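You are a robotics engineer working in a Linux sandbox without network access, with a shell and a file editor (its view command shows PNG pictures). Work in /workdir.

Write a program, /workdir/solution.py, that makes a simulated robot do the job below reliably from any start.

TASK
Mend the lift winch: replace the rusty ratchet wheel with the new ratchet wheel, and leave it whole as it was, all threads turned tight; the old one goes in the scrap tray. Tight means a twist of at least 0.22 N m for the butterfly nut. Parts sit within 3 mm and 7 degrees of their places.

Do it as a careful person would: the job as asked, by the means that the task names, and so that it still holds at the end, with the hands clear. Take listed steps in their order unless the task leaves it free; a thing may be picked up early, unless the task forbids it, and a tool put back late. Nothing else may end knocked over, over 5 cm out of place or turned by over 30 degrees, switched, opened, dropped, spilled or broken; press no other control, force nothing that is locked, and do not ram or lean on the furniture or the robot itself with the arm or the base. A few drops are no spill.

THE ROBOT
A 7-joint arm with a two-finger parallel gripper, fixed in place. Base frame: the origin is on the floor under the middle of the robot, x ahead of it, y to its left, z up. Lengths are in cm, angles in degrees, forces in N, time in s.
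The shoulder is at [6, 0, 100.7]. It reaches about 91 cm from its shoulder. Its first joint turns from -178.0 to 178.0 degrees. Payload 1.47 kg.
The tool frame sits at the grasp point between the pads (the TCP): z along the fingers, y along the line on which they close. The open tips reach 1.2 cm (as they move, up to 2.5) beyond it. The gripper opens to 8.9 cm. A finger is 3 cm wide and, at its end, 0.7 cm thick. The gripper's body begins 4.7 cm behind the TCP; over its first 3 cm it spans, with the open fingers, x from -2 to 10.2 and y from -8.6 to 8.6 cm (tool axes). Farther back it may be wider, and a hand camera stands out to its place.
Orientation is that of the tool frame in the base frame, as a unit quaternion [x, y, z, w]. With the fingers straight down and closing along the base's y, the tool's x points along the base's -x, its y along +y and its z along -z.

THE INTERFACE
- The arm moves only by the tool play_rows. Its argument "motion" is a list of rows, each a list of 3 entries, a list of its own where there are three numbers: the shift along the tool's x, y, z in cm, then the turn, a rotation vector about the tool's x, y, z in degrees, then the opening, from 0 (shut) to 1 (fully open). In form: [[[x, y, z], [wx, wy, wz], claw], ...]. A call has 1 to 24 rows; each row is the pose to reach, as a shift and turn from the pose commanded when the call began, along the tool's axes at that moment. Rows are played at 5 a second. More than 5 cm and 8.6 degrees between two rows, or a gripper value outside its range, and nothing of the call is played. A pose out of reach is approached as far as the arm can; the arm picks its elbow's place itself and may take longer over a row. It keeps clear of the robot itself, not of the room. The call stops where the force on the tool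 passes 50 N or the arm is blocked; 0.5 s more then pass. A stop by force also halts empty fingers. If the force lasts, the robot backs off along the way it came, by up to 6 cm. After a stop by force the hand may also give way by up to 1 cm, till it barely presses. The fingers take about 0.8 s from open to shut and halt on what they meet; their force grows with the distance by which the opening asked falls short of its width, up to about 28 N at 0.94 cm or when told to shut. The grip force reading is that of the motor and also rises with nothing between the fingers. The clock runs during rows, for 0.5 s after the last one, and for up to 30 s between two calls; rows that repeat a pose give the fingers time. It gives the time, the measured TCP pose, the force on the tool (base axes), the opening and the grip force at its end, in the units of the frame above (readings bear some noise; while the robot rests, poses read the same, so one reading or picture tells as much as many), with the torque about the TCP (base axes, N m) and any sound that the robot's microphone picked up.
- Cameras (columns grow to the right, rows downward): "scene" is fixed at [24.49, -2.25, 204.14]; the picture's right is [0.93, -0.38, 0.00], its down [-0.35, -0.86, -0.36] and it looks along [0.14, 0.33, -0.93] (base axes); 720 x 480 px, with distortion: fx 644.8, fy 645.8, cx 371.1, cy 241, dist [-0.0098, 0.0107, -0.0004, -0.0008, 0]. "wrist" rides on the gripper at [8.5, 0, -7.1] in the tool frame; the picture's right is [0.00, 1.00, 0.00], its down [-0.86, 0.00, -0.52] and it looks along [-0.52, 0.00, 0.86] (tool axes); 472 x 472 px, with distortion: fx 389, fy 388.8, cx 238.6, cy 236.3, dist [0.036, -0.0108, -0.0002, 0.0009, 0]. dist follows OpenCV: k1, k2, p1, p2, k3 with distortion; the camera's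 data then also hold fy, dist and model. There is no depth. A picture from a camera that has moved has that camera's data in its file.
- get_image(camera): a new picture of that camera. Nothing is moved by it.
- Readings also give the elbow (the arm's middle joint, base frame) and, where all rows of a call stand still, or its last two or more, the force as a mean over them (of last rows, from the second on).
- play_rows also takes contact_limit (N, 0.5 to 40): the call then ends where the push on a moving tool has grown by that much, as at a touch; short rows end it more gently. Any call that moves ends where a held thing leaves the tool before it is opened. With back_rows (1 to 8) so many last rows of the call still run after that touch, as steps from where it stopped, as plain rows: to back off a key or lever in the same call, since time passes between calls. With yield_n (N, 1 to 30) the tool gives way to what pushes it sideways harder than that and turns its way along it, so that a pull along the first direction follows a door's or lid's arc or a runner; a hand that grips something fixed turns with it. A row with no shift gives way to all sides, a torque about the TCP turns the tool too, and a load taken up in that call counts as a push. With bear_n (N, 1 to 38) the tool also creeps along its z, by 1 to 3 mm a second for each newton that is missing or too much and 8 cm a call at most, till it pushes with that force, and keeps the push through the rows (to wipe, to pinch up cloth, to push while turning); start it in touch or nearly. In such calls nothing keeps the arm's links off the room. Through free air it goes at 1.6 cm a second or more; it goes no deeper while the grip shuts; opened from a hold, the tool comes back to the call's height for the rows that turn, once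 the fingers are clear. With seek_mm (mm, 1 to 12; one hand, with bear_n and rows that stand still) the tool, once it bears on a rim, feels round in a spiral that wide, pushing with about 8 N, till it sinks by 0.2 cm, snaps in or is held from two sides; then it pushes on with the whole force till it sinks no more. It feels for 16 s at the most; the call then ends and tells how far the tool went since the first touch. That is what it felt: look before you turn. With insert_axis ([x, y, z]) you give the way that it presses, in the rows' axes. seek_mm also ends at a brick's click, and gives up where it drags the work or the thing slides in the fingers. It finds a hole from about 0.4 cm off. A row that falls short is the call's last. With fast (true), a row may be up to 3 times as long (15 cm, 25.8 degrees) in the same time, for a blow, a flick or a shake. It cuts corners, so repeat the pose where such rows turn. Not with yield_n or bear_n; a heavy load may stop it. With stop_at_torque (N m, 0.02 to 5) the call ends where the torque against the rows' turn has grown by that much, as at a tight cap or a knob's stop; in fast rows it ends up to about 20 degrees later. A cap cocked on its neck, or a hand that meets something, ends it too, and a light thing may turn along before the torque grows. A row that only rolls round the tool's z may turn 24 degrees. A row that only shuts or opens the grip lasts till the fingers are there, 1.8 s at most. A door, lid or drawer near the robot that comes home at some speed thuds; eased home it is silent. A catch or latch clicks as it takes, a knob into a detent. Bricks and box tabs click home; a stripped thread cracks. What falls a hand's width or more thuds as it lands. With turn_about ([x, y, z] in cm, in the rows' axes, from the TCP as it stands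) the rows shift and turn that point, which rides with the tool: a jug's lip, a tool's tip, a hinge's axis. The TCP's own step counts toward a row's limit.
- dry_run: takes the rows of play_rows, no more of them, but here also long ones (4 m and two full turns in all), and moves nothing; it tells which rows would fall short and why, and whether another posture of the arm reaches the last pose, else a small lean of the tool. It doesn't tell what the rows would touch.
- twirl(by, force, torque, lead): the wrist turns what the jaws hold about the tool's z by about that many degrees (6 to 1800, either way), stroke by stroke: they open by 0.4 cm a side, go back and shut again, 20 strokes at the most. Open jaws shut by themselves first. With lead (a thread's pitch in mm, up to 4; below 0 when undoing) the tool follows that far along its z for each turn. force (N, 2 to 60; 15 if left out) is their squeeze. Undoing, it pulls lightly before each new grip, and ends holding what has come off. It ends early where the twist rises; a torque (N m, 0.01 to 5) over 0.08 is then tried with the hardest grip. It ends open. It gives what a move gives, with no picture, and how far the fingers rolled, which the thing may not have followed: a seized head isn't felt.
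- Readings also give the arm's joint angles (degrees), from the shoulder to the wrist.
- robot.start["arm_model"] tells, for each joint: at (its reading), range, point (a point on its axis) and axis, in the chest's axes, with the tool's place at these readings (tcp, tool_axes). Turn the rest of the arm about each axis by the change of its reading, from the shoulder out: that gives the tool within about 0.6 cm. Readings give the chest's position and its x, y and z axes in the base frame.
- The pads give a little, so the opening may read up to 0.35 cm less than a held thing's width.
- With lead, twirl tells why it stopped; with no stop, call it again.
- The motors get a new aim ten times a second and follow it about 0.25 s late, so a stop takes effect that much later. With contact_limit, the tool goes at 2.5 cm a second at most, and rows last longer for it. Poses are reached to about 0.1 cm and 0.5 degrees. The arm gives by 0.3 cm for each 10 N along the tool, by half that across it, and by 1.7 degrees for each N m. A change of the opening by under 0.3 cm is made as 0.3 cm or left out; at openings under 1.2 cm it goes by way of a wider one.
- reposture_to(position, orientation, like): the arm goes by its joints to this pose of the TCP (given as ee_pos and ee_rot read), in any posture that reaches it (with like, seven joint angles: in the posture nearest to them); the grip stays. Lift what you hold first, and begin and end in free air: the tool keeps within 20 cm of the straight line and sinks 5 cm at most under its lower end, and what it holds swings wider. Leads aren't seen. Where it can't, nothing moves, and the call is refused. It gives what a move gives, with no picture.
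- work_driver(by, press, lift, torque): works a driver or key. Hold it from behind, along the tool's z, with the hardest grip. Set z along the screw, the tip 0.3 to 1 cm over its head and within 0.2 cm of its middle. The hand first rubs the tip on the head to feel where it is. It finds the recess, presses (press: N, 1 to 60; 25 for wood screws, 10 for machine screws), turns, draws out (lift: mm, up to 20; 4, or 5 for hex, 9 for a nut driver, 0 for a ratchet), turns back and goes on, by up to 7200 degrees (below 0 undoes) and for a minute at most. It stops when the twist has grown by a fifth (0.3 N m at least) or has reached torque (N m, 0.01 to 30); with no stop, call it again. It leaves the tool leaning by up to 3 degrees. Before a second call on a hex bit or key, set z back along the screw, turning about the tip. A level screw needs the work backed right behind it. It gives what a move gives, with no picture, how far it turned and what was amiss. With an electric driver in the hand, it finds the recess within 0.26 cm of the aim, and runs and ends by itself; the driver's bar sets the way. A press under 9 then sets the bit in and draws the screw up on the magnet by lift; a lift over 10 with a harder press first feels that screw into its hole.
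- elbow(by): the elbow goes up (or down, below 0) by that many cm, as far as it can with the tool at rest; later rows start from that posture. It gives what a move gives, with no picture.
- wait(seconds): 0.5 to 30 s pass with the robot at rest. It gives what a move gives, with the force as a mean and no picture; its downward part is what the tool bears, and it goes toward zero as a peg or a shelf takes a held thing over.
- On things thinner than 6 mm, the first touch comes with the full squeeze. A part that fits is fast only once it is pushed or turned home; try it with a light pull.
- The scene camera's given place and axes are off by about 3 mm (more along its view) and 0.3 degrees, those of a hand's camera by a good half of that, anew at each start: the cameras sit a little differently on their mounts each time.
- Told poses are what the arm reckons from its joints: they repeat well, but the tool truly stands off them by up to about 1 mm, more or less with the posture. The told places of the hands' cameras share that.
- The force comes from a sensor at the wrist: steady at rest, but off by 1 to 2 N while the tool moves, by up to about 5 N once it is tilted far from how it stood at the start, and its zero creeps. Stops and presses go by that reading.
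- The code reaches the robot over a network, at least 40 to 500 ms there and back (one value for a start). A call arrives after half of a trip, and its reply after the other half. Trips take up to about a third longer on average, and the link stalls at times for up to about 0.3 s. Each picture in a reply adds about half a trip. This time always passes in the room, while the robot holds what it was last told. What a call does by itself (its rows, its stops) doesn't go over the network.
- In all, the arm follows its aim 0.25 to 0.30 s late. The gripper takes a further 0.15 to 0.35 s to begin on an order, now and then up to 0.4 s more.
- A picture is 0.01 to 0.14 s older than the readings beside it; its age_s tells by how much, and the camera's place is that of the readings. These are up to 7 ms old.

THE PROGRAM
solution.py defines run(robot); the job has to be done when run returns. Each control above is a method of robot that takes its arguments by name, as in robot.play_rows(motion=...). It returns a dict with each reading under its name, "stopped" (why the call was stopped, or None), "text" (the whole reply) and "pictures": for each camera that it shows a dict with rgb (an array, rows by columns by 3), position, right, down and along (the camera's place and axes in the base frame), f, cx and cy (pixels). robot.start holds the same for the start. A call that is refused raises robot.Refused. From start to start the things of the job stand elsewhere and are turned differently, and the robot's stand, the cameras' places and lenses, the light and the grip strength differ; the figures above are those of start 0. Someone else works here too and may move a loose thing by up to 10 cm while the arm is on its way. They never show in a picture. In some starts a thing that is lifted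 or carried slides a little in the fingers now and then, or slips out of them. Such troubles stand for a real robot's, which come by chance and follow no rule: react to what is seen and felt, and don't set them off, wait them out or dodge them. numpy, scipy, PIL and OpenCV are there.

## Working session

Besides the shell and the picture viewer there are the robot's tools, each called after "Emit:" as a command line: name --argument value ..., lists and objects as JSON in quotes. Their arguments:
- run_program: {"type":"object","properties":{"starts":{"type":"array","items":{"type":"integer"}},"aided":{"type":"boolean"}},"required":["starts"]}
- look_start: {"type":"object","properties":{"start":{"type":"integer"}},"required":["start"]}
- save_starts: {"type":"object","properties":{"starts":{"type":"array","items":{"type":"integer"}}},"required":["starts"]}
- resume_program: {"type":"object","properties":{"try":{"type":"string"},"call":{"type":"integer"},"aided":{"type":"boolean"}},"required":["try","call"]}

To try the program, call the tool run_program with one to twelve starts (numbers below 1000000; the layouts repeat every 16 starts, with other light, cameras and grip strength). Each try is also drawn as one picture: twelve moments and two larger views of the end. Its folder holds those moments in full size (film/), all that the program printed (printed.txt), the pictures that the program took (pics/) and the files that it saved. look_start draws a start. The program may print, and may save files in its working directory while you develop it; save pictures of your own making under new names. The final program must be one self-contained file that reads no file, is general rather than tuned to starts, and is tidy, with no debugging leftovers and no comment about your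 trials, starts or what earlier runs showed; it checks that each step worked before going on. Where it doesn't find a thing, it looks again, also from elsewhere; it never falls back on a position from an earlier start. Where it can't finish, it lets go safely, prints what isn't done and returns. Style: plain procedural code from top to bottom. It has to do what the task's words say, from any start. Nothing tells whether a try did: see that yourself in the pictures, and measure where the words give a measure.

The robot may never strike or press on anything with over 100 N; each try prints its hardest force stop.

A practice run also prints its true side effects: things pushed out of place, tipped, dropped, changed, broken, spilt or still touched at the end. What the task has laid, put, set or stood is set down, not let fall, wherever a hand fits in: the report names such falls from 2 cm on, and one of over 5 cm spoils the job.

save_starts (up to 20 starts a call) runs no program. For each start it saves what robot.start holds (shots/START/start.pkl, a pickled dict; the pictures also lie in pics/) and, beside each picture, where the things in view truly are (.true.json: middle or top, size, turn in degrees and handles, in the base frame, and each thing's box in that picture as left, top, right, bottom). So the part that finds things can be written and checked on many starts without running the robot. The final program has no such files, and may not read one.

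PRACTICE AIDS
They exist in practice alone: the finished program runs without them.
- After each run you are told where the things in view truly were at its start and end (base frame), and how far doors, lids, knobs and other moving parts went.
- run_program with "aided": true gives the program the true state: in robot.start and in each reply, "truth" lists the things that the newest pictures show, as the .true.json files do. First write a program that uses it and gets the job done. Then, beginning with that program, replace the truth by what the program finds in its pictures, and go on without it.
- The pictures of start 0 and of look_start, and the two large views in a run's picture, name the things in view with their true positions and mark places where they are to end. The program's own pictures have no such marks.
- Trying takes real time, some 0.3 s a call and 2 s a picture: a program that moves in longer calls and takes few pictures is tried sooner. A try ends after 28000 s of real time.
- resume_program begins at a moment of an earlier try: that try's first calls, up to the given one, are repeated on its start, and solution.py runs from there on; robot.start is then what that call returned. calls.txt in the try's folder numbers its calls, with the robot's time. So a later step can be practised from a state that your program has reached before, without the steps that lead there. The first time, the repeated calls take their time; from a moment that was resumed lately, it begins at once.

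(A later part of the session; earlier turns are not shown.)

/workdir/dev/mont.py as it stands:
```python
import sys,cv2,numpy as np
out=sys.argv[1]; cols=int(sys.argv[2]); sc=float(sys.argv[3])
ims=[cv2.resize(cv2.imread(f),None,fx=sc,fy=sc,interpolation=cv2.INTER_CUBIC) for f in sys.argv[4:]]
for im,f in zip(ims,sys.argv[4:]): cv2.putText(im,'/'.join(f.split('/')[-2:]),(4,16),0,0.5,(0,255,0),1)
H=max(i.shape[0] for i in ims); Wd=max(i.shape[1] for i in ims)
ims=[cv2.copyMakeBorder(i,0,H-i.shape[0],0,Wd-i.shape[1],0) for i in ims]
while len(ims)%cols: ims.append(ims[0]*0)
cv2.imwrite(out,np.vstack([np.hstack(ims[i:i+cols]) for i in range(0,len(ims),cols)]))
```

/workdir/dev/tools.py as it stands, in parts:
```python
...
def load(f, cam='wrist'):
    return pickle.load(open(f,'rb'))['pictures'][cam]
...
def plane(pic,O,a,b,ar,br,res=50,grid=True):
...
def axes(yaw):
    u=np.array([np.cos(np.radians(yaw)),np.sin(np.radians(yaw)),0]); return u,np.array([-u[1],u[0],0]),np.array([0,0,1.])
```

Emit:
run_program --starts '[0]' --aided true

```text
start 0: the program ran to its end; ended at 538 s after 355 calls; force stops 0; side effects: none; picture: runs/006_start0/film.png
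truly, at the start (base frame, cm): new ratchet wheel middle [24.9, 45.4, 75.1], turned 178.0 degrees; ratchet guard middle [38.6, 39.2, 78.9], turned -45.0 degrees; winch crank middle [34.2, 43.6, 83.4], turned -45.0 degrees; butterfly nut middle [40.7, 37.0, 80.9], turned -45.0 degrees; butterfly nut middle [37.5, 40.3, 83.9], turned -45.0 degrees; rusty ratchet wheel middle [37.5, 40.3, 79.1], turned -45.0 degrees; scrap top [55.9, 24.7, 74.4], turned -45.0 degrees
truly, at the end (base frame, cm): new ratchet wheel middle [24.9, 45.4, 75.1], turned 178.0 degrees; ratchet guard middle [17.1, 53.7, 74.9], turned -45.0 degrees; butterfly nut middle [46.6, 31.0, 75.0], turned -45.0 degrees; butterfly nut middle [41.0, 25.5, 75.0], turned 135.0 degrees; rusty ratchet wheel middle [55.9, 24.7, 75.5], turned -45.0 degrees; scrap top [55.9, 24.7, 74.4], turned -45.0 degrees; leaflet middle [56.3, 62.0, 87.3], turned -55.0 degrees; scrap tray middle [55.9, 24.7, 75.4], turned -45.0 degrees
])]
t=478.2 p=[37.47, 40.25, 86.46] F=[0.3, 0.0, -1.9] T=[0.0, 0.04, 0.01] op=2.33 gf=28.2 j=[-94.6, -17.8, 144.5, 115.9, 13.3, 50.1, 87.6] [([37.5, 40.3, 84.1], -45.0, 0, [83.0, 85.2])]
t=480.3 p=[37.46, 40.36, 87.48] F=[0.5, 0.0, -1.9] T=[0.01, 0.06, 0.01] op=2.33 gf=28.1 j=[-94.0, -17.0, 143.8, 115.2, 12.7, 51.5, 88.1] [([37.5, 40.3, 85.1], -45.0, 0, [84.0, 86.2])]
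t=482.3 p=[37.44, 40.33, 88.46] F=[0.4, 0.0, -2.4] T=[-0.01, 0.05, 0.01] op=2.33 gf=28.2 j=[-93.3, -16.1, 143.1, 114.6, 11.9, 52.9, 88.6] [([37.5, 40.3, 86.1], -45.0, 0, [85.0, 87.2])]
above t=487.2 p=[55.82, 24.68, 78.55] F=[0.6, -0.2, -1.9] T=[0.02, 0.07, 0.01] op=2.33 gf=27.7 j=[-122.8, -35.6, 145.6, 106.6, 27.2, 46.1, 53.5]
STOP stopped in row 7: the force on the tool changed by as much as was asked; the commanded pose now lies on the row's line, as far along as the tool got
set t=489.4 p=[55.86, 24.73, 77.88] F=[0.7, -0.1, -0.5] T=[0.02, 0.06, 0.02] op=2.33 gf=28.5 j=[-123.0, -36.5, 145.9, 106.6, 28.0, 45.4, 53.0]
tray [('new ratchet wheel', [24.9, 45.4, 75.1], 178.0, 0, [74.0, 76.2]), ('ratchet guard', [17.1, 53.7, 74.9], -45.0, 0, [74.0, 75.9]), ('winch crank', [25.5, 60.8, 76.5], -45.0, 13, [72.0, 81.1]), ('butterfly nut', [46.6, 31.0, 75.0], -45.0, 0, [74.0, 76.1]), ('butterfly nut', [41.0, 25.5, 75.0], 135.0, 0, [74.0, 76.1]), ('rusty ratchet wheel', [55.9, 24.7, 75.5], -45.0, 0, [74.4, 76.6]), ('scrap', None, -45.0, None, None), ('scrap tray', [55.9, 24.7, 75.4], -45.0, 0, [74.0, 76.8]), ('leaflet', [56.3, 62.0, 87.3], -55.0, 0, [74.0, 100.5])]
bare [('new ratchet wheel', [24.9, 45.4, 75.1], 178.0, 0, [74.0, 76.2]), ('ratchet guard', [17.1, 53.7, 74.9], -45.0, 0, [74.0, 75.9]), ('winch crank', [25.5, 60.8, 76.5], -45.0, 13, [72.0, 81.1]), ('butterfly nut', [46.6, 31.0, 75.0], -45.0, 0, [74.0, 76.1]), ('butterfly nut', [41.0, 25.5, 75.0], 135.0, 0, [74.0, 76.1]), ('scrap', None, -45.0, None, None), ('scrap tray', [55.9, 24.7, 75.4], -45.0, 0, [74.0, 76.8]), ('leaflet', [56.3, 62.0, 87.3], -55.0, 0, [74.0, 100.5])]
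new [('new ratchet wheel', [24.9, 45.4, 75.1], 178.0, 0, [74.0, 76.2]), ('ratchet guard', [17.1, 53.7, 74.9], -45.0, 0, [74.0, 75.9]), ('winch crank', [25.5, 60.8, 76.5], -45.0, 13, [72.0, 81.1]), ('butterfly nut', [46.6, 31.0, 75.0], -45.0, 0, [74.0, 76.1]), ('butterfly nut', [41.0, 25.5, 75.0], 135.0, 0, [74.0, 76.1]), ('scrap', None, -45.0, None, None), ('leaflet', [56.3, 62.0, 87.3], -55.0, 0, [74.0, 100.5]), ('scrap tray', [55.9, 24.7, 75.4], -45.0, 0, [74.0, 76.8])]
```

```bash
cd /workdir; R=runs/006_start0; grep -v "^STOP\|leaflet" $R/printed.txt | sed -e 's/(\[40.7, 37.0, 80.9\], -45.0, 0, \[79.9, 82.0\]), //' | cut -c1-210; python3 dev/mont.py dev/v.png 4 1 $R/{nut_held,nut0,nut1,nonut1,crank_grip,crank_held,crank0,crank1,nocrank0,nocrank3,guard_held,guard1}.png;  python3 dev/mont.py dev/v2.png 4 1 $R/{nonut20,noguard0,noguard3,noguard4,rusty_grip,rusty_held,tray0,bare0,bare1,bare3,new1,new3}.png
```

```text
break t=13.8 p=[37.43, 40.31, 86.45] F=[0.1, 0.0, -0.3] T=[0.03, -0.01, -0.04] op=0.41 gf=25.4 j=[79.8, 16.9, -29.5, 115.8, 10.7, 49.9, 59.4]
9 t=108.4 p=[37.46, 40.32, 87.07] F=[0.0, -0.1, -0.1] T=[-0.02, -0.01, 0.01] op=0.41 gf=25.9 j=[43.9, 14.4, 8.7, 115.7, -2.9, 50.1, -80.9] [([37.5, 40.3, 84.5], -45.0, 0, [83.5, 85.5])]
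10 t=119.8 p=[37.45, 40.32, 87.13] F=[0.4, 0.4, 0.0] T=[0.02, 0.01, 0.02] op=0.41 gf=25.7 j=[39.7, 14.5, 13.2, 115.7, -4.5, 50.2, -79.8] [([37.5, 40.3, 84.6], 135.0, 0, [83.5, 85.6])]
11 t=131.9 p=[37.48, 40.22, 88.22] F=[0.0, 0.3, -0.2] T=[-0.05, -0.01, 0.02] op=0.41 gf=26.0 j=[36.0, 13.9, 16.8, 114.7, -4.8, 52.3, -79.6] [([37.5, 40.2, 85.6], -45.0, 1, [84.6, 86.7])]
above t=140.9 p=[40.97, 25.41, 78.32] F=[0.2, 0.0, -0.2] T=[0.0, 0.01, 0.01] op=0.41 gf=26.2 j=[28.8, 12.2, 6.8, 136.5, -1.7, 31.6, 81.8]
set t=143.1 p=[41.05, 25.43, 77.63] F=[0.3, -0.1, 0.5] T=[0.0, 0.04, 0.01] op=0.41 gf=26.2 j=[32.6, 13.3, 3.1, 136.5, -0.3, 30.5, 80.8]
crank t=174.2 p=[37.46, 40.28, 83.25] F=[2.6, -0.8, 0.0] T=[-0.05, -0.02, 0.05] op=2.89 gf=28.5 j=[43.3, 18.2, 9.3, 117.5, -4.5, 44.7, 100.3]
t=176.4 p=[37.44, 40.32, 84.18] F=[0.8, 0.7, -2.9] T=[-0.11, -0.09, 0.02] op=2.89 gf=28.2 j=[43.3, 17.3, 9.4, 117.1, -4.4, 46.1, 100.4] [([34.1, 43.6, 84.3], -45.0, 2, [80.7, 87.8])]
t=178.5 p=[37.43, 40.33, 85.2] F=[0.6, 0.7, -2.4] T=[-0.12, -0.07, 0.01] op=2.89 gf=27.9 j=[43.2, 16.2, 9.5, 116.6, -4.1, 47.6, 100.2] [([34.1, 43.7, 85.3], -45.0, 2, [81.8, 88.9])]
t=180.5 p=[37.43, 40.26, 86.23] F=[0.0, 0.1, -2.4] T=[-0.11, -0.1, 0.01] op=2.89 gf=27.8 j=[43.1, 15.2, 9.6, 116.1, -3.8, 49.1, 100.0] [([34.1, 43.6, 86.3], -45.0, 2, [82.8, 89.9])]
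t=182.6 p=[37.47, 40.29, 87.22] F=[0.2, 0.2, -2.3] T=[-0.13, -0.07, 0.0] op=2.89 gf=28.0 j=[43.0, 14.4, 9.7, 115.5, -3.6, 50.6, 99.8] [([34.1, 43.6, 87.3], -45.0, 2, [83.7, 90.9])]
t=184.7 p=[37.43, 40.3, 88.28] F=[0.2, 0.1, -2.8] T=[-0.11, -0.07, 0.01] op=2.89 gf=27.8 j=[42.8, 13.3, 9.8, 115.0, -2.9, 51.8, 99.2] [([34.1, 43.6, 88.4], -45.0, 2, [84.9, 91.9])]
above t=189.4 p=[28.99, 57.28, 77.79] F=[0.7, 0.4, -0.5] T=[0.03, 0.03, -0.06] op=2.89 gf=27.6 j=[58.5, 41.8, 11.9, 90.2, -10.2, 48.9, 119.4]
set t=191.3 p=[29.01, 57.29, 77.33] F=[0.0, 0.1, 0.2] T=[0.01, -0.01, 0.01] op=2.89 gf=27.7 j=[59.0, 42.6, 11.5, 89.5, -10.5, 49.2, 119.7]
break t=238.3 p=[40.72, 37.04, 83.57] F=[-0.1, -0.5, 3.0] T=[-0.06, 0.02, -0.03] op=0.41 gf=25.3 j=[11.1, 21.2, 37.7, 118.0, -17.8, 46.1, 74.5]
9 t=334.4 p=[40.69, 37.05, 84.14] F=[0.9, 0.8, -0.2] T=[-0.02, 0.03, 0.01] op=0.41 gf=26.0 j=[-16.4, 41.8, 72.2, 115.3, -47.5, 59.4, -56.1] [([40.7, 37.0, 81.6], -45.0, 0, [80.5, 82.6]), ([41.0, 25.5, 75.0], 13
10 t=346.8 p=[40.71, 37.08, 84.26] F=[-1.0, -0.2, -0.4] T=[-0.02, 0.02, 0.06] op=0.41 gf=26.0 j=[-15.9, 41.9, 71.9, 114.6, -46.8, 60.4, -57.0] [([40.7, 37.0, 81.6], 136.0, 0, [80.6, 82.7]), ([41.0, 25.5, 75.0],
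11 t=358.8 p=[40.69, 37.06, 84.32] F=[-1.3, 1.2, 0.1] T=[-0.01, 0.09, 0.0] op=0.41 gf=25.8 j=[-16.8, 41.9, 72.6, 115.3, -47.4, 59.6, -56.3] [([40.8, 37.0, 81.7], -45.0, 0, [80.6, 82.7]), ([41.0, 25.5, 75.0], 13
12 t=370.9 p=[40.81, 36.92, 85.37] F=[0.4, -0.1, -0.7] T=[0.0, 0.04, 0.01] op=0.41 gf=25.7 j=[-17.5, 41.8, 74.0, 114.3, -46.3, 61.8, -56.4] [([40.9, 36.8, 82.7], 134.0, 0, [81.7, 83.8]), ([41.0, 25.5, 75.0], 13
above t=379.6 p=[46.64, 30.95, 78.39] F=[0.1, 0.1, -0.5] T=[-0.01, 0.01, 0.01] op=0.41 gf=25.8 j=[-0.3, 30.2, 39.5, 117.4, -28.9, 42.4, 102.8]
set t=381.6 p=[46.67, 30.99, 77.69] F=[0.3, 0.0, 0.1] T=[-0.02, 0.0, 0.02] op=0.41 gf=25.7 j=[0.4, 31.0, 38.7, 117.4, -29.6, 41.7, 103.3]
guard t=402.7 p=[38.58, 39.19, 80.63] F=[0.1, -0.1, -0.4] T=[-0.02, -0.02, -0.01] op=5.81 gf=27.9 j=[-69.8, -45.1, 112.4, 115.3, 51.5, 56.8, 61.1]
t=405.0 p=[38.62, 39.12, 81.59] F=[0.4, -0.2, -2.4] T=[0.03, 0.04, 0.02] op=5.81 gf=27.4 j=[-69.0, -44.3, 111.1, 115.2, 50.5, 57.8, 61.6] [([38.6, 39.1, 79.9], -45.0, 0, [79.0, 80.9])]
t=407.0 p=[38.6, 39.1, 82.6] F=[0.1, -0.1, -2.4] T=[0.03, 0.0, 0.01] op=5.81 gf=27.8 j=[-68.1, -43.6, 109.8, 115.1, 49.4, 58.7, 62.1] [([38.6, 39.1, 80.9], -45.0, 0, [80.0, 81.9])]
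t=409.1 p=[38.57, 39.12, 83.54] F=[0.4, -0.3, -2.2] T=[0.05, 0.05, 0.01] op=5.81 gf=28.1 j=[-67.3, -42.9, 108.5, 114.8, 48.4, 59.7, 62.7] [([38.6, 39.1, 81.9], -45.0, 0, [80.9, 82.8])]
t=411.1 p=[38.63, 39.16, 84.56] F=[0.2, -0.1, -1.9] T=[0.01, 0.03, 0.01] op=5.81 gf=28.2 j=[-66.7, -42.3, 107.3, 114.3, 47.4, 60.8, 63.2] [([38.7, 39.1, 82.9], -45.0, 0, [81.9, 83.8])]
t=413.2 p=[38.63, 39.12, 85.61] F=[0.3, -0.2, -2.0] T=[0.02, 0.05, 0.01] op=5.81 gf=27.9 j=[-65.9, -41.5, 105.9, 114.0, 46.4, 61.9, 63.7] [([38.7, 39.1, 83.9], -45.0, 0, [83.0, 84.9])]
t=415.2 p=[38.58, 39.11, 86.59] F=[0.1, -0.1, -2.4] T=[0.02, 0.01, 0.01] op=5.81 gf=27.9 j=[-65.0, -40.9, 104.6, 113.6, 45.4, 62.9, 64.3] [([38.6, 39.1, 84.9], -45.0, 0, [84.0, 85.9])]
t=417.2 p=[38.59, 39.14, 87.59] F=[0.5, -0.2, -2.0] T=[0.03, 0.07, 0.01] op=5.81 gf=27.2 j=[-64.7, -39.4, 104.1, 113.2, 43.5, 63.5, 65.4] [([38.6, 39.1, 85.9], -45.0, 0, [85.0, 86.9])]
above t=422.4 p=[17.0, 53.69, 77.28] F=[0.3, -0.1, -2.3] T=[0.02, 0.04, 0.01] op=5.81 gf=27.9 j=[-66.7, -37.6, 141.5, 108.4, 32.4, 45.2, 102.0]
set t=424.4 p=[17.0, 53.73, 76.63] F=[0.2, -0.2, -1.9] T=[0.03, 0.04, 0.01] op=5.81 gf=28.2 j=[-66.9, -38.5, 141.8, 108.2, 33.2, 44.7, 101.6]
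rusty t=467.7 p=[37.43, 40.28, 81.47] F=[-0.1, -0.2, -0.6] T=[-0.01, 0.03, 0.02] op=2.33 gf=28.1 j=[-96.2, -23.4, 146.7, 117.9, 18.4, 43.6, 84.2]
t=470.0 p=[37.45, 40.25, 82.42] F=[0.5, -0.2, -2.2] T=[0.03, 0.06, 0.02] op=2.33 gf=27.8 j=[-95.5, -22.4, 145.8, 117.6, 17.6, 44.9, 84.7] [([37.5, 40.2, 80.0], -45.0, 0, [78.9, 81.2])]
t=472.1 p=[37.43, 40.28, 83.51] F=[0.6, -0.3, -2.2] T=[0.04, 0.09, 0.0] op=2.33 gf=28.4 j=[-96.6, -20.8, 146.8, 117.3, 15.6, 46.1, 86.1] [([37.5, 40.3, 81.1], -45.0, 0, [80.0, 82.2])]
t=474.1 p=[37.46, 40.27, 84.5] F=[0.4, -0.2, -2.2] T=[0.04, 0.04, 0.02] op=2.33 gf=28.0 j=[-95.9, -19.7, 146.0, 116.9, 14.8, 47.4, 86.6] [([37.5, 40.2, 82.1], -45.0, 0, [81.0, 83.2])]
t=476.2 p=[37.46, 40.26, 85.46] F=[0.6, -0.2, -2.0] T=[0.05, 0.07, 0.01] op=2.33 gf=28.0 j=[-95.3, -18.8, 145.3, 116.5, 14.1, 48.7, 87.1] [([37.5, 40.3, 83.1], -45.0, 0, [82.0, 84.2])]
t=478.2 p=[37.47, 40.25, 86.46] F=[0.3, 0.0, -1.9] T=[0.0, 0.04, 0.01] op=2.33 gf=28.2 j=[-94.6, -17.8, 144.5, 115.9, 13.3, 50.1, 87.6] [([37.5, 40.3, 84.1], -45.0, 0, [83.0, 85.2])]
t=480.3 p=[37.46, 40.36, 87.48] F=[0.5, 0.0, -1.9] T=[0.01, 0.06, 0.01] op=2.33 gf=28.1 j=[-94.0, -17.0, 143.8, 115.2, 12.7, 51.5, 88.1] [([37.5, 40.3, 85.1], -45.0, 0, [84.0, 86.2])]
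t=482.3 p=[37.44, 40.33, 88.46] F=[0.4, 0.0, -2.4] T=[-0.01, 0.05, 0.01] op=2.33 gf=28.2 j=[-93.3, -16.1, 143.1, 114.6, 11.9, 52.9, 88.6] [([37.5, 40.3, 86.1], -45.0, 0, [85.0, 87.2])]
above t=487.2 p=[55.82, 24.68, 78.55] F=[0.6, -0.2, -1.9] T=[0.02, 0.07, 0.01] op=2.33 gf=27.7 j=[-122.8, -35.6, 145.6, 106.6, 27.2, 46.1, 53.5]
set t=489.4 p=[55.86, 24.73, 77.88] F=[0.7, -0.1, -0.5] T=[0.02, 0.06, 0.02] op=2.33 gf=28.5 j=[-123.0, -36.5, 145.9, 106.6, 28.0, 45.4, 53.0]
```

View /workdir/dev/v.png

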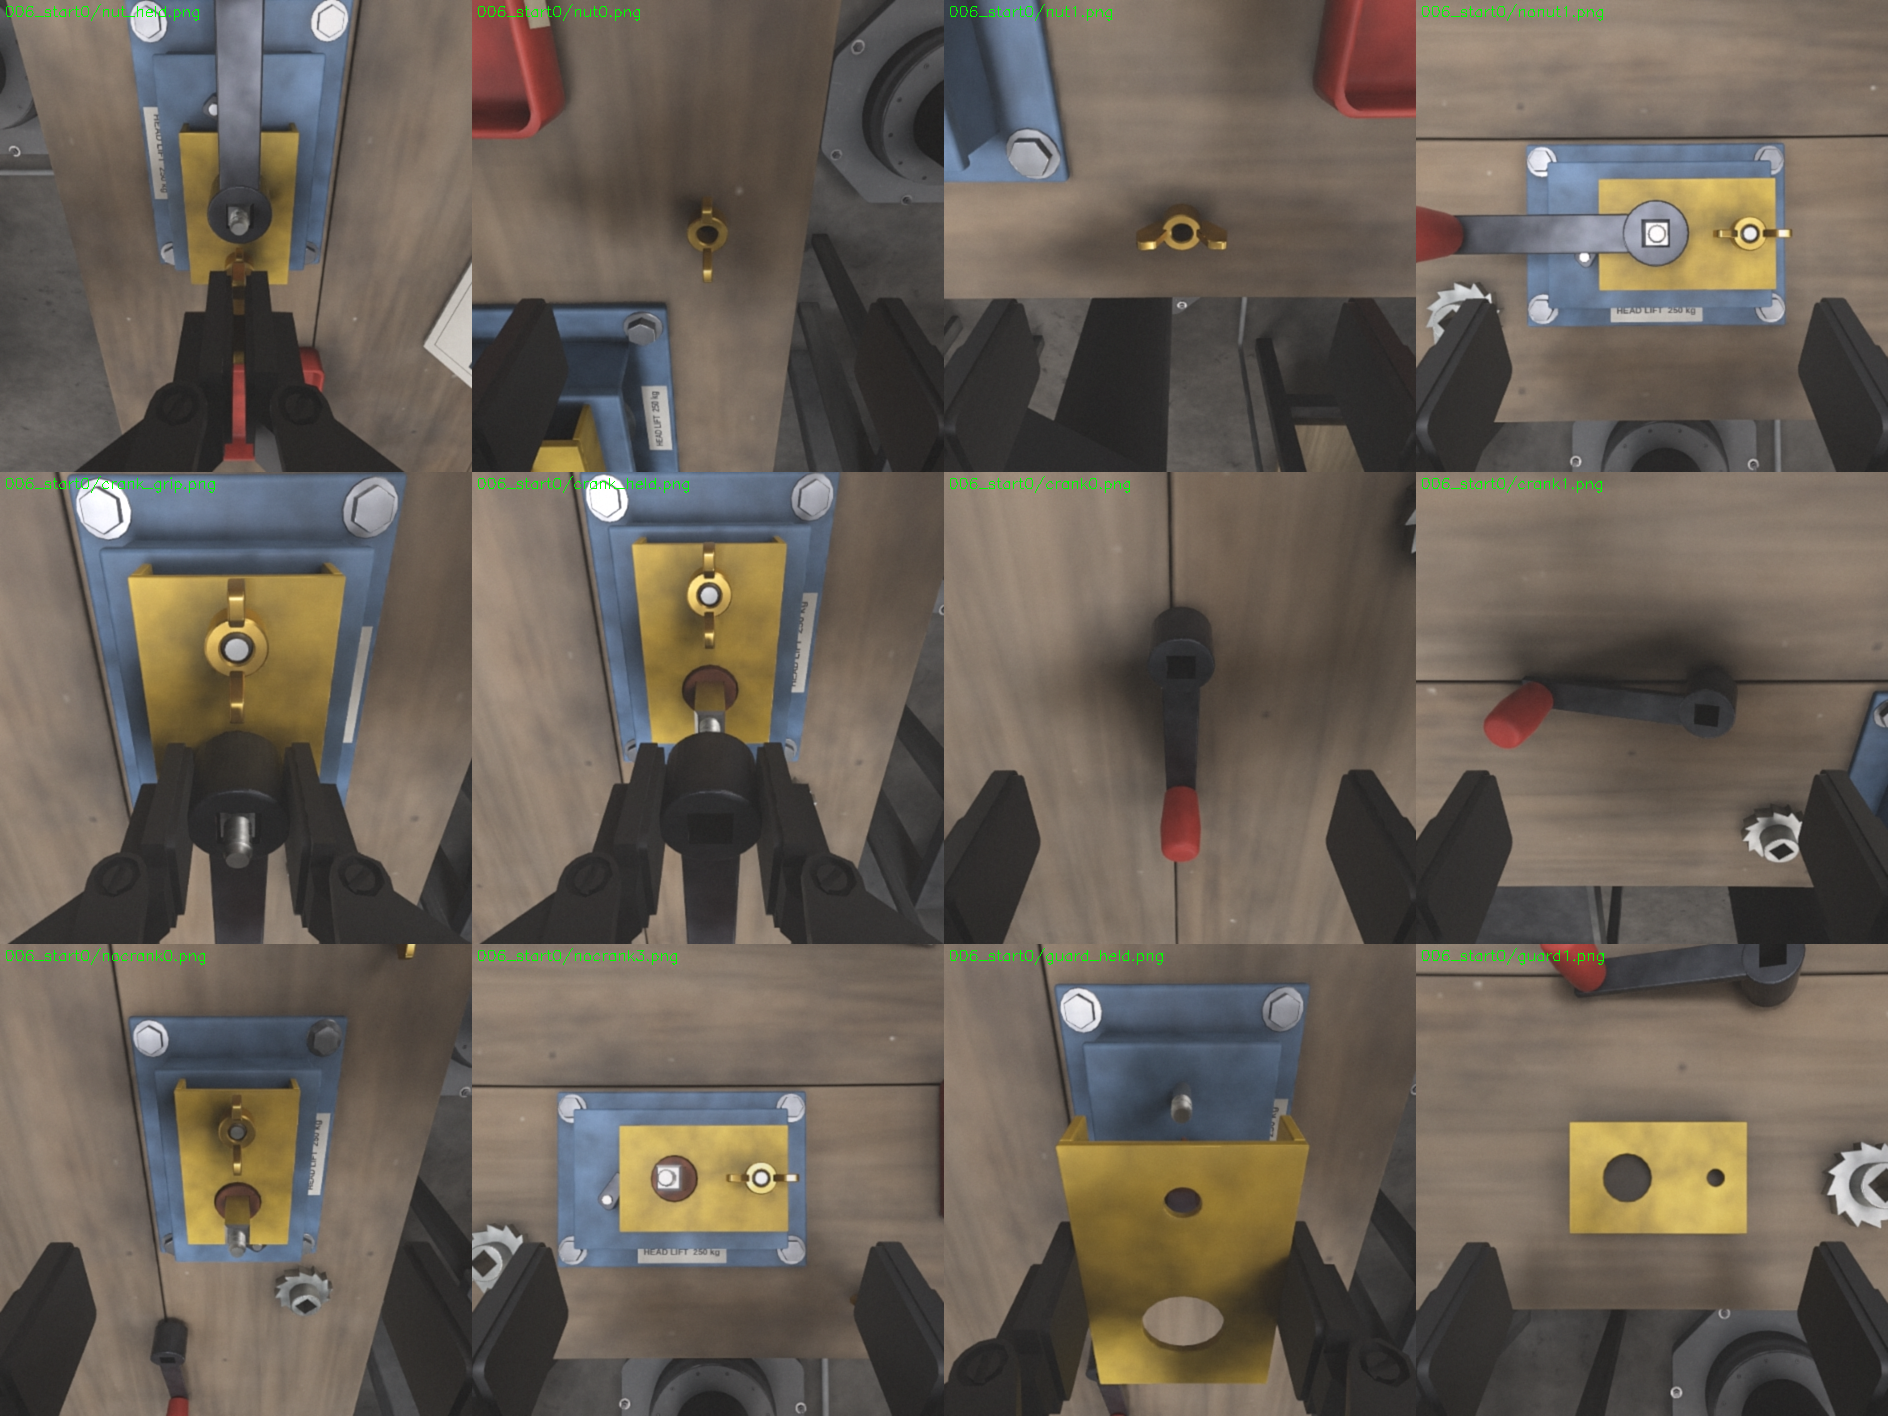

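View /workdir/dev/v2.png

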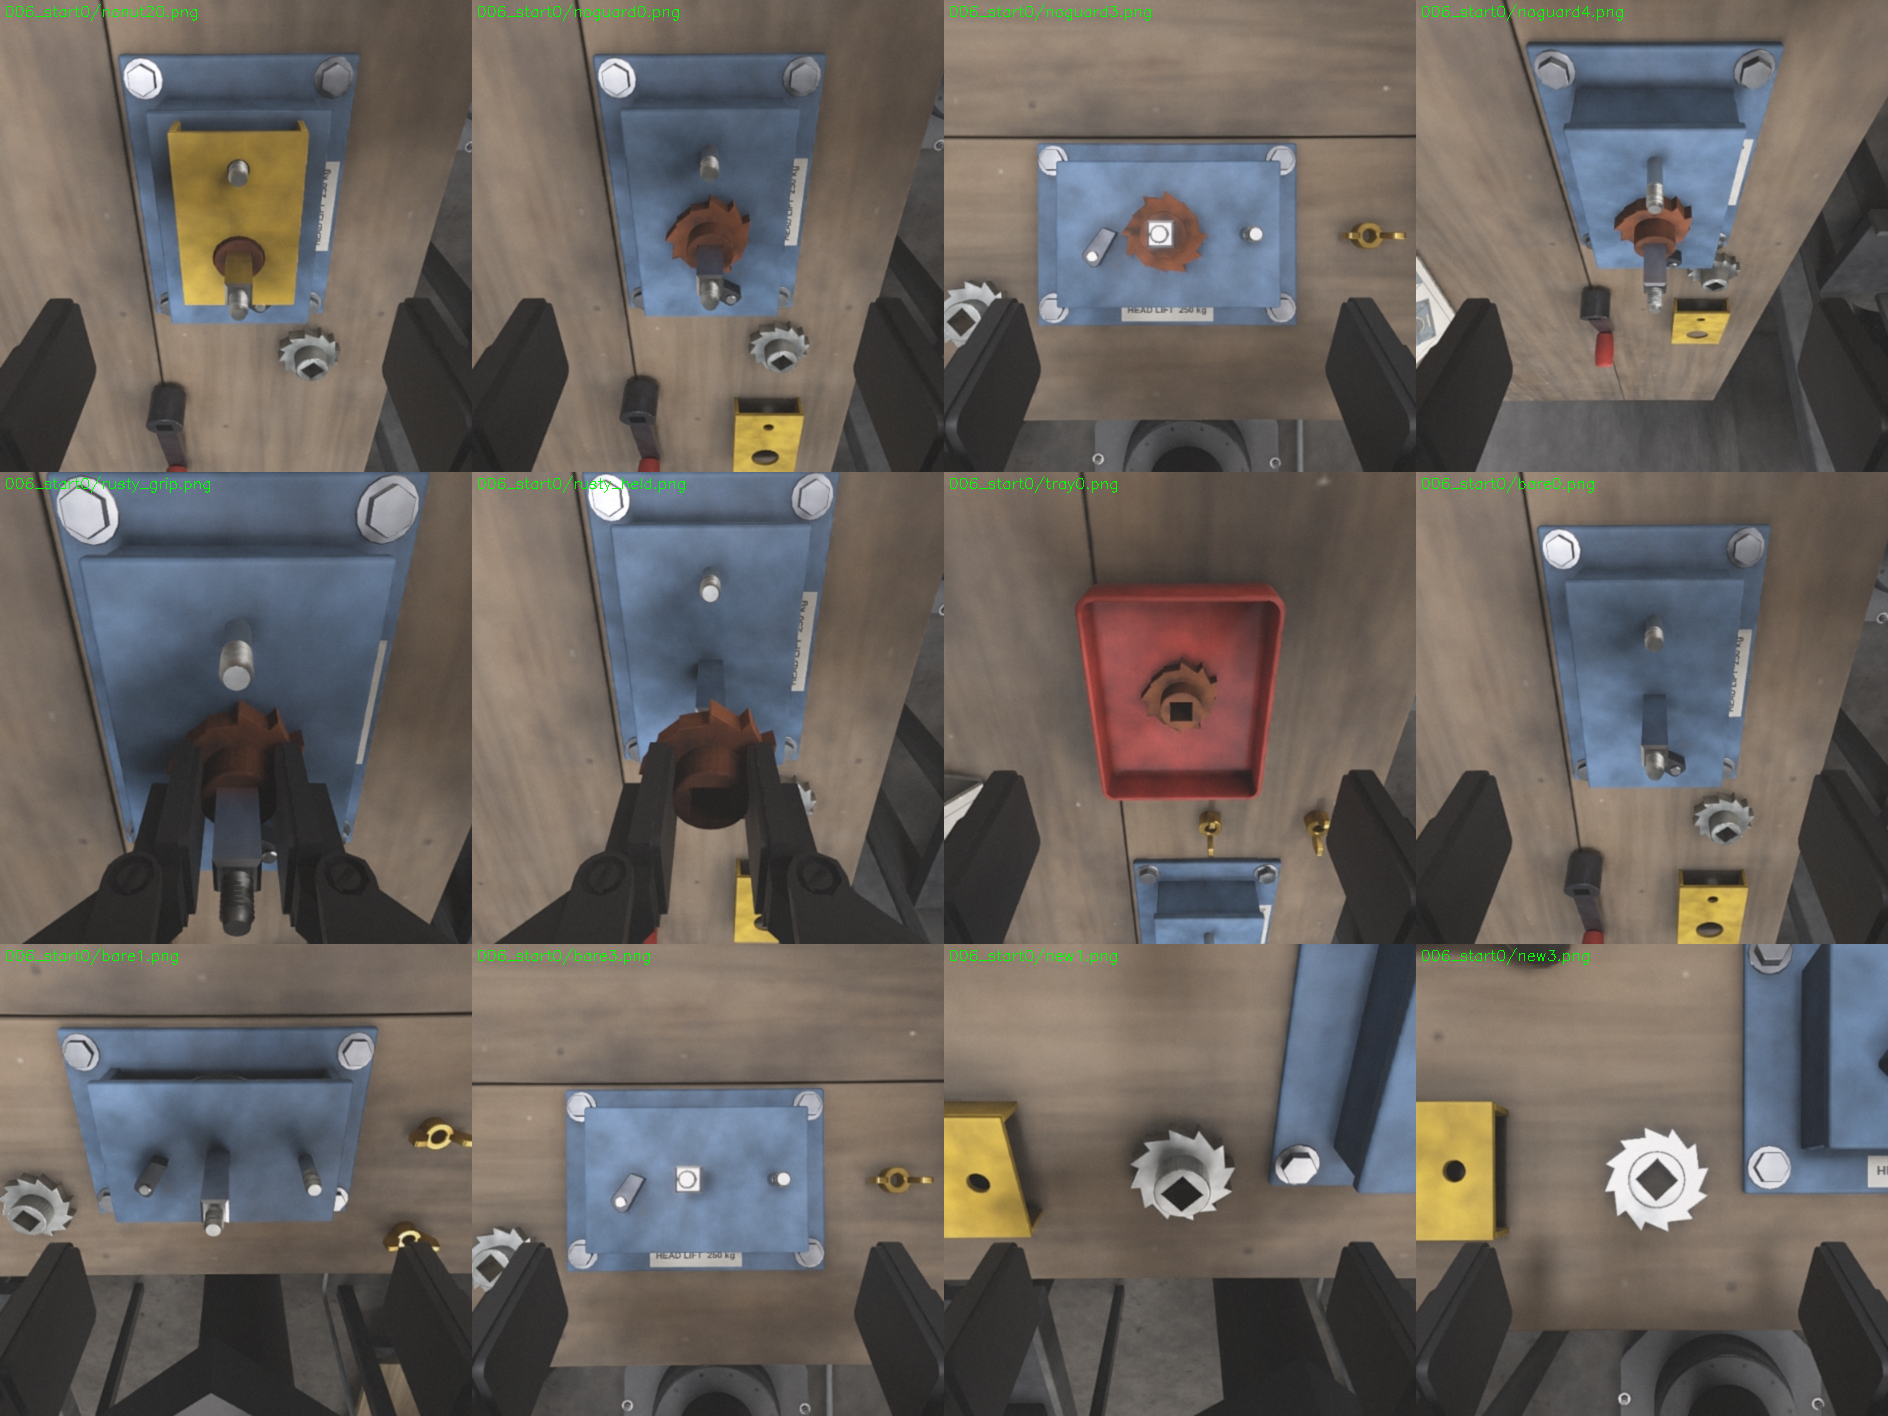

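```bash
cd /workdir/dev; python3 - <<'EOF'
from tools import *
u,v,z=axes(-45); W=np.array([37.477,40.305,74])
R='../runs/006_start0/'
a=plane(load(R+'bare3.pkl'),W+8.6*z,u,v,(-2.5,2.5),(-2.5,2.5),120)
b=plane(load(R+'nonut1.pkl'),W+8.8*z,u,v,(-2.5,2.5),(-2.5,2.5),120)
un,vn,_=axes(178); N=np.array([24.9,45.4,74])
c=plane(load(R+'new3.pkl'),N+2.2*z,un,vn,(-2.5,2.5),(-2.5,2.5),120)
d=plane(load(R+'new3.pkl'),N+0.7*z,un,vn,(-2.5,2.5),(-2.5,2.5),120)
e=plane(load(R+'guard1.pkl'),np.array([17.1,53.7,75.9])-1.6*u,u,v,(-3.5,6.5),(-2.5,2.5),120)
f=plane(load(R+'bare4.pkl'),W,v,z,(-2.5,2.5),(3.5,11),80)
g=plane(load(R+'bare1.pkl'),W,u,z,(-2.5,6.25),(3.5,11),80)
h=plane(load(R+'noguard4.pkl'),W,v,z,(-4.375,4.375),(3.5,11),80)
cv2.imwrite('v.png',np.vstack([np.hstack([a,b,c]),np.hstack([d,e]),np.hstack([f,g,h])]))
EOF
```

```text
(no output)
```

View /workdir/dev/v.png

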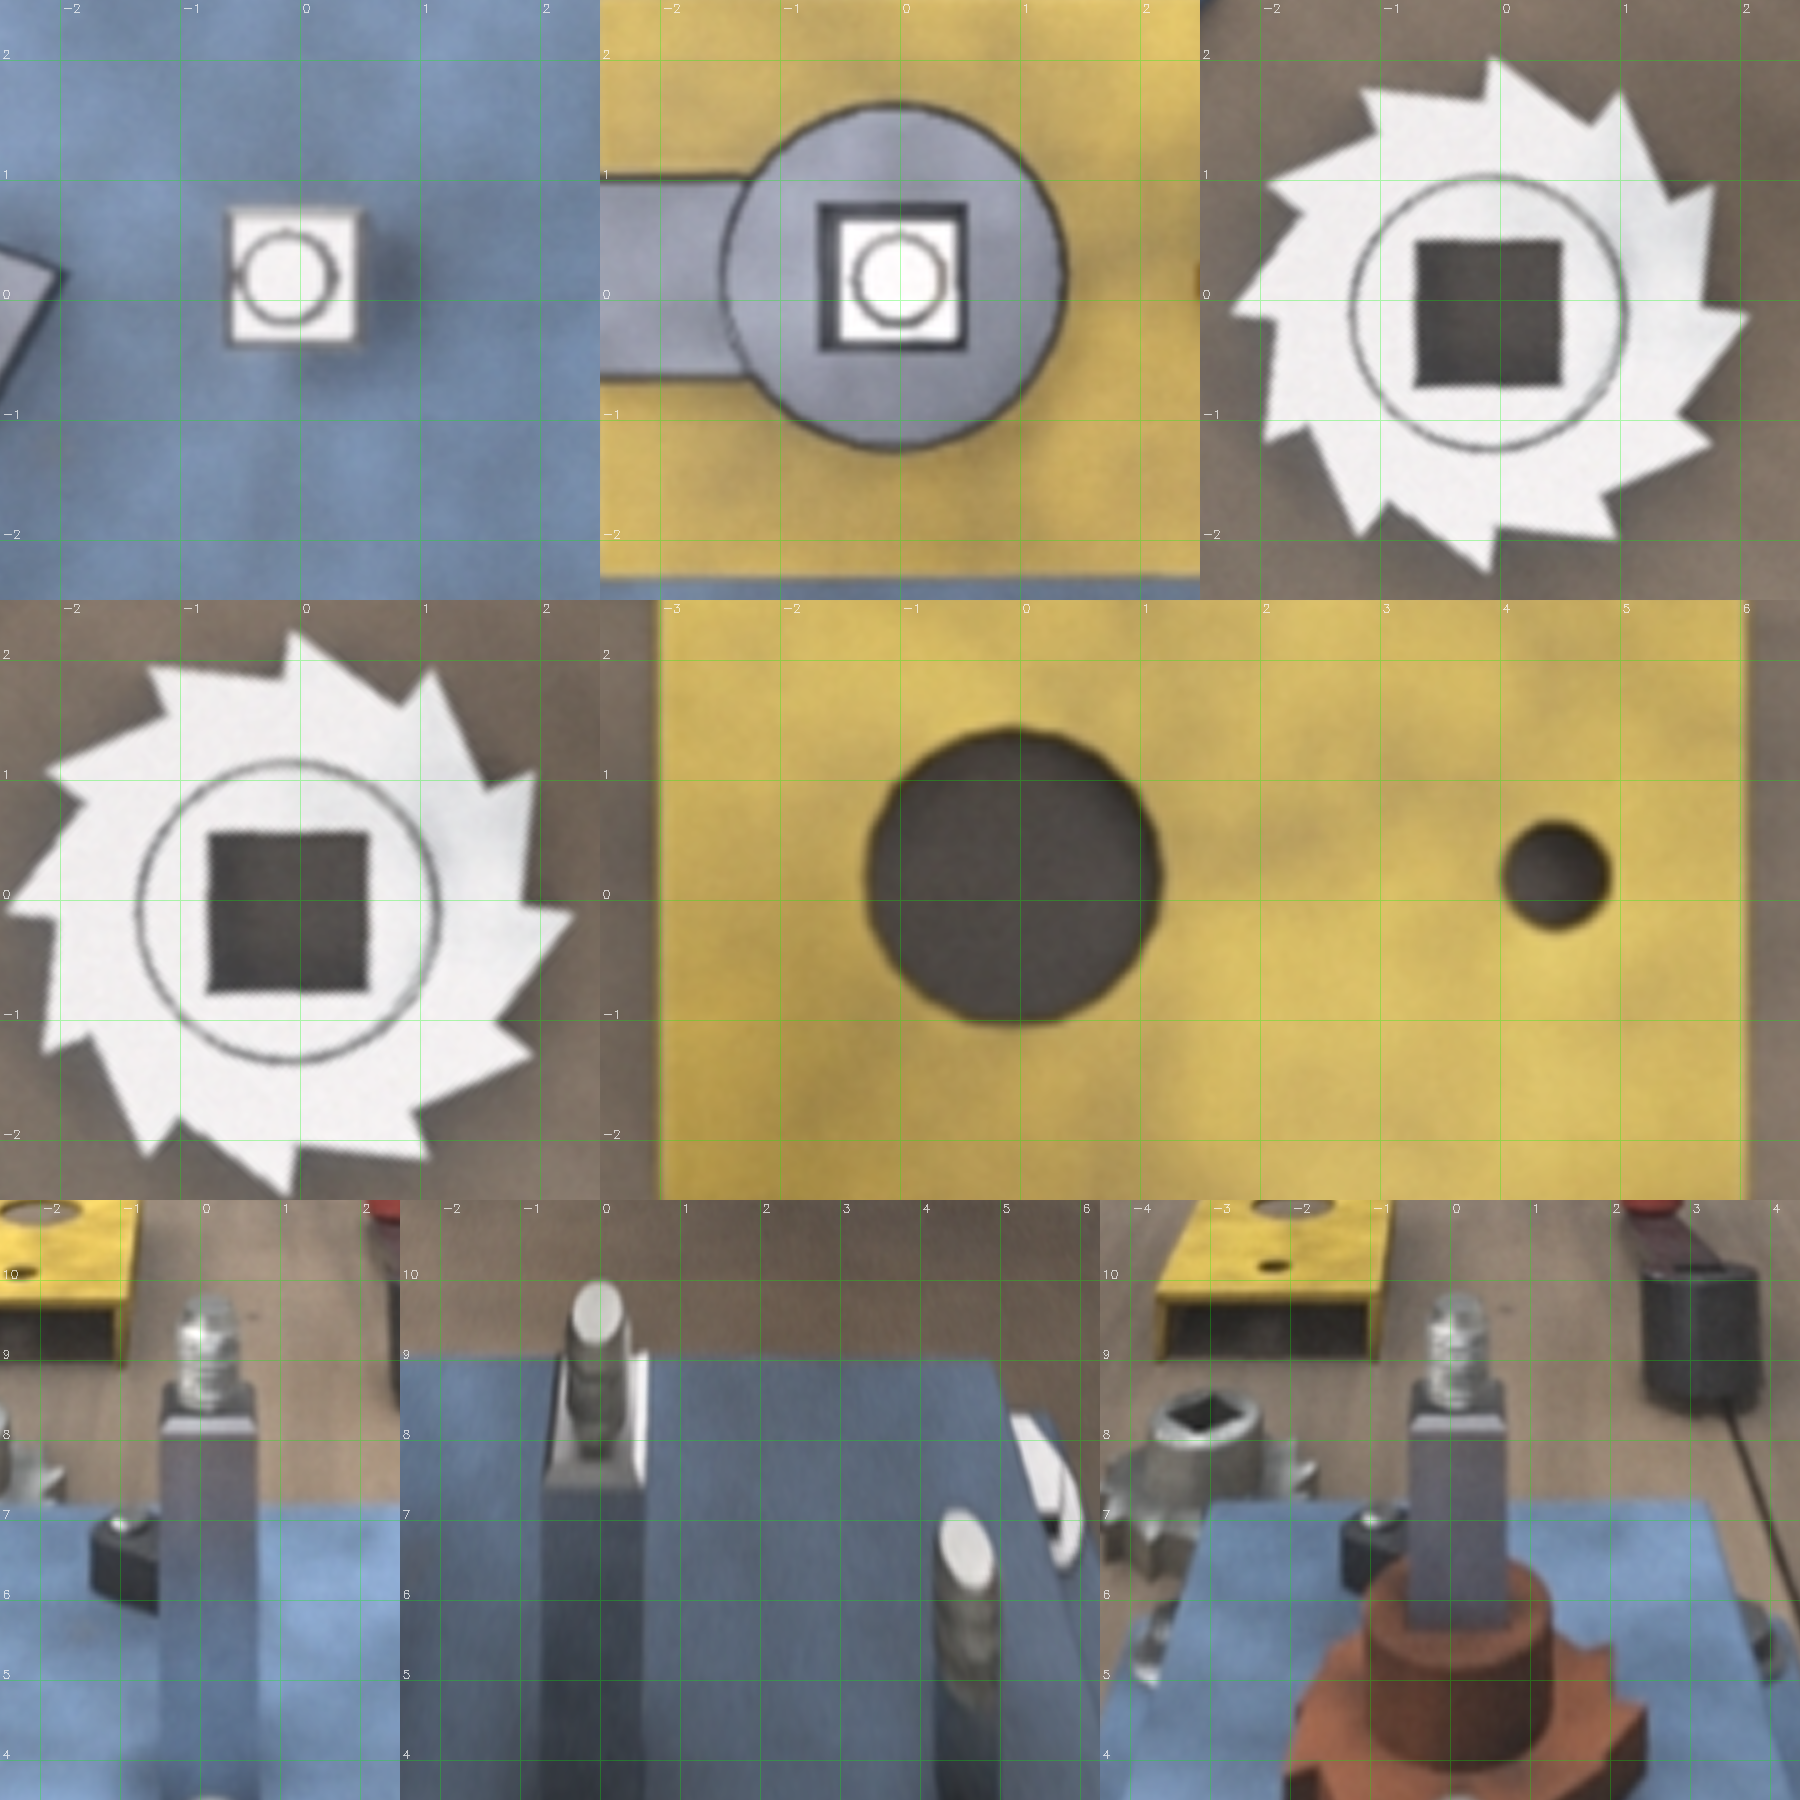

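```bash
cd /workdir/dev; python3 - <<'EOF'
from tools import *
from scipy.spatial.transform import Rotation as Rot
ims=[]
for i in range(16):
    d=pickle.load(open(f'../shots/{i}/start.pkl','rb')); w=d['pictures']['wrist']
    R=Rot.from_quat(d['ee_rot']).as_matrix()
    print(i,np.round(R.T@(w['position']-d['ee_pos']),2),np.round(R.T@w['along'],3),np.round(R.T@w['right'],3),w['f'],w['cx'],w['cy'],w['rgb'].shape,d['pictures']['scene']['f'],d['pictures']['scene']['rgb'].shape,d['opening'])
    ims.append(cv2.resize(w['rgb'][:,:,::-1],(320,320)))
cv2.imwrite('v.png',np.vstack([np.hstack(ims[k:k+6]+[ims[0]*0]*(6-len(ims[k:k+6]))) for k in range(0,16,6)]))
EOF
```

```text
0 [ 8.46  0.06 -6.98] [-0.517 -0.     0.856] [-0.001  1.     0.   ] 389.0 238.6 236.3 (472, 472, 3) 644.8 (480, 720, 3) 8.88
1 [ 8.51  0.06 -6.98] [-0.516 -0.     0.856] [0.001 1.    0.001] 389.0 238.6 236.3 (472, 472, 3) 644.8 (480, 720, 3) 8.89
2 [ 8.54  0.06 -7.  ] [-0.518 -0.001  0.856] [-0.001  1.     0.001] 389.0 238.6 236.3 (472, 472, 3) 644.8 (480, 720, 3) 8.89
3 [ 8.41 -0.01 -6.96] [-0.518 -0.001  0.855] [0.    1.    0.001] 389.0 238.6 236.3 (472, 472, 3) 644.8 (480, 720, 3) 8.88
4 [ 8.58  0.03 -7.  ] [-0.516 -0.     0.856] [-0.002  1.    -0.   ] 389.0 238.6 236.3 (472, 472, 3) 644.8 (480, 720, 3) 8.87
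5 [ 8.48  0.05 -7.02] [-0.518 -0.001  0.856] [-0.002  1.     0.   ] 389.0 238.6 236.3 (472, 472, 3) 570.7 (480, 720, 3) 8.88
6 [ 8.58  0.01 -7.01] [-0.518 -0.001  0.856] [-0.     1.     0.001] 389.0 238.6 236.3 (472, 472, 3) 592.8 (480, 720, 3) 8.87
7 [ 8.41  0.02 -7.  ] [-0.517 -0.002  0.856] [-0.001  1.     0.001] 389.0 238.6 236.3 (472, 472, 3) 613.4 (480, 720, 3) 8.88
8 [ 8.44  0.   -7.03] [-0.517 -0.001  0.856] [0.001 1.    0.001] 389.0 238.6 236.3 (472, 472, 3) 644.8 (480, 720, 3) 8.87
9 [ 8.52  0.07 -7.03] [-0.517  0.     0.856] [0.001 1.    0.   ] 389.0 238.6 236.3 (472, 472, 3) 644.8 (480, 720, 3) 8.88
10 [ 8.49 -0.07 -7.03] [-0.518  0.001  0.856] [-0.     1.    -0.001] 389.0 238.6 236.3 (472, 472, 3) 644.8 (480, 720, 3) 8.9
11 [ 8.58  0.02 -7.04] [-0.517  0.001  0.856] [ 0.001  1.    -0.   ] 389.0 238.6 236.3 (472, 472, 3) 628.7 (480, 720, 3) 8.88
12 [ 8.52 -0.06 -7.  ] [-0.516 -0.     0.856] [-0.  1.  0.] 389.0 238.6 236.3 (472, 472, 3) 462.9 (480, 720, 3) 8.88
13 [ 8.53 -0.09 -7.03] [-0.516  0.     0.857] [0. 1. 0.] 389.0 238.6 236.3 (472, 472, 3) 525.6 (480, 720, 3) 8.89
14 [ 8.45  0.06 -7.  ] [-0.517  0.     0.856] [-0.001  1.    -0.001] 389.0 238.6 236.3 (472, 472, 3) 578.2 (480, 720, 3) 8.87
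15 [ 8.58 -0.06 -7.  ] [-0.518  0.     0.856] [0.002 1.    0.001] 389.0 238.6 236.3 (472, 472, 3) 644.8 (480, 720, 3) 8.89
```

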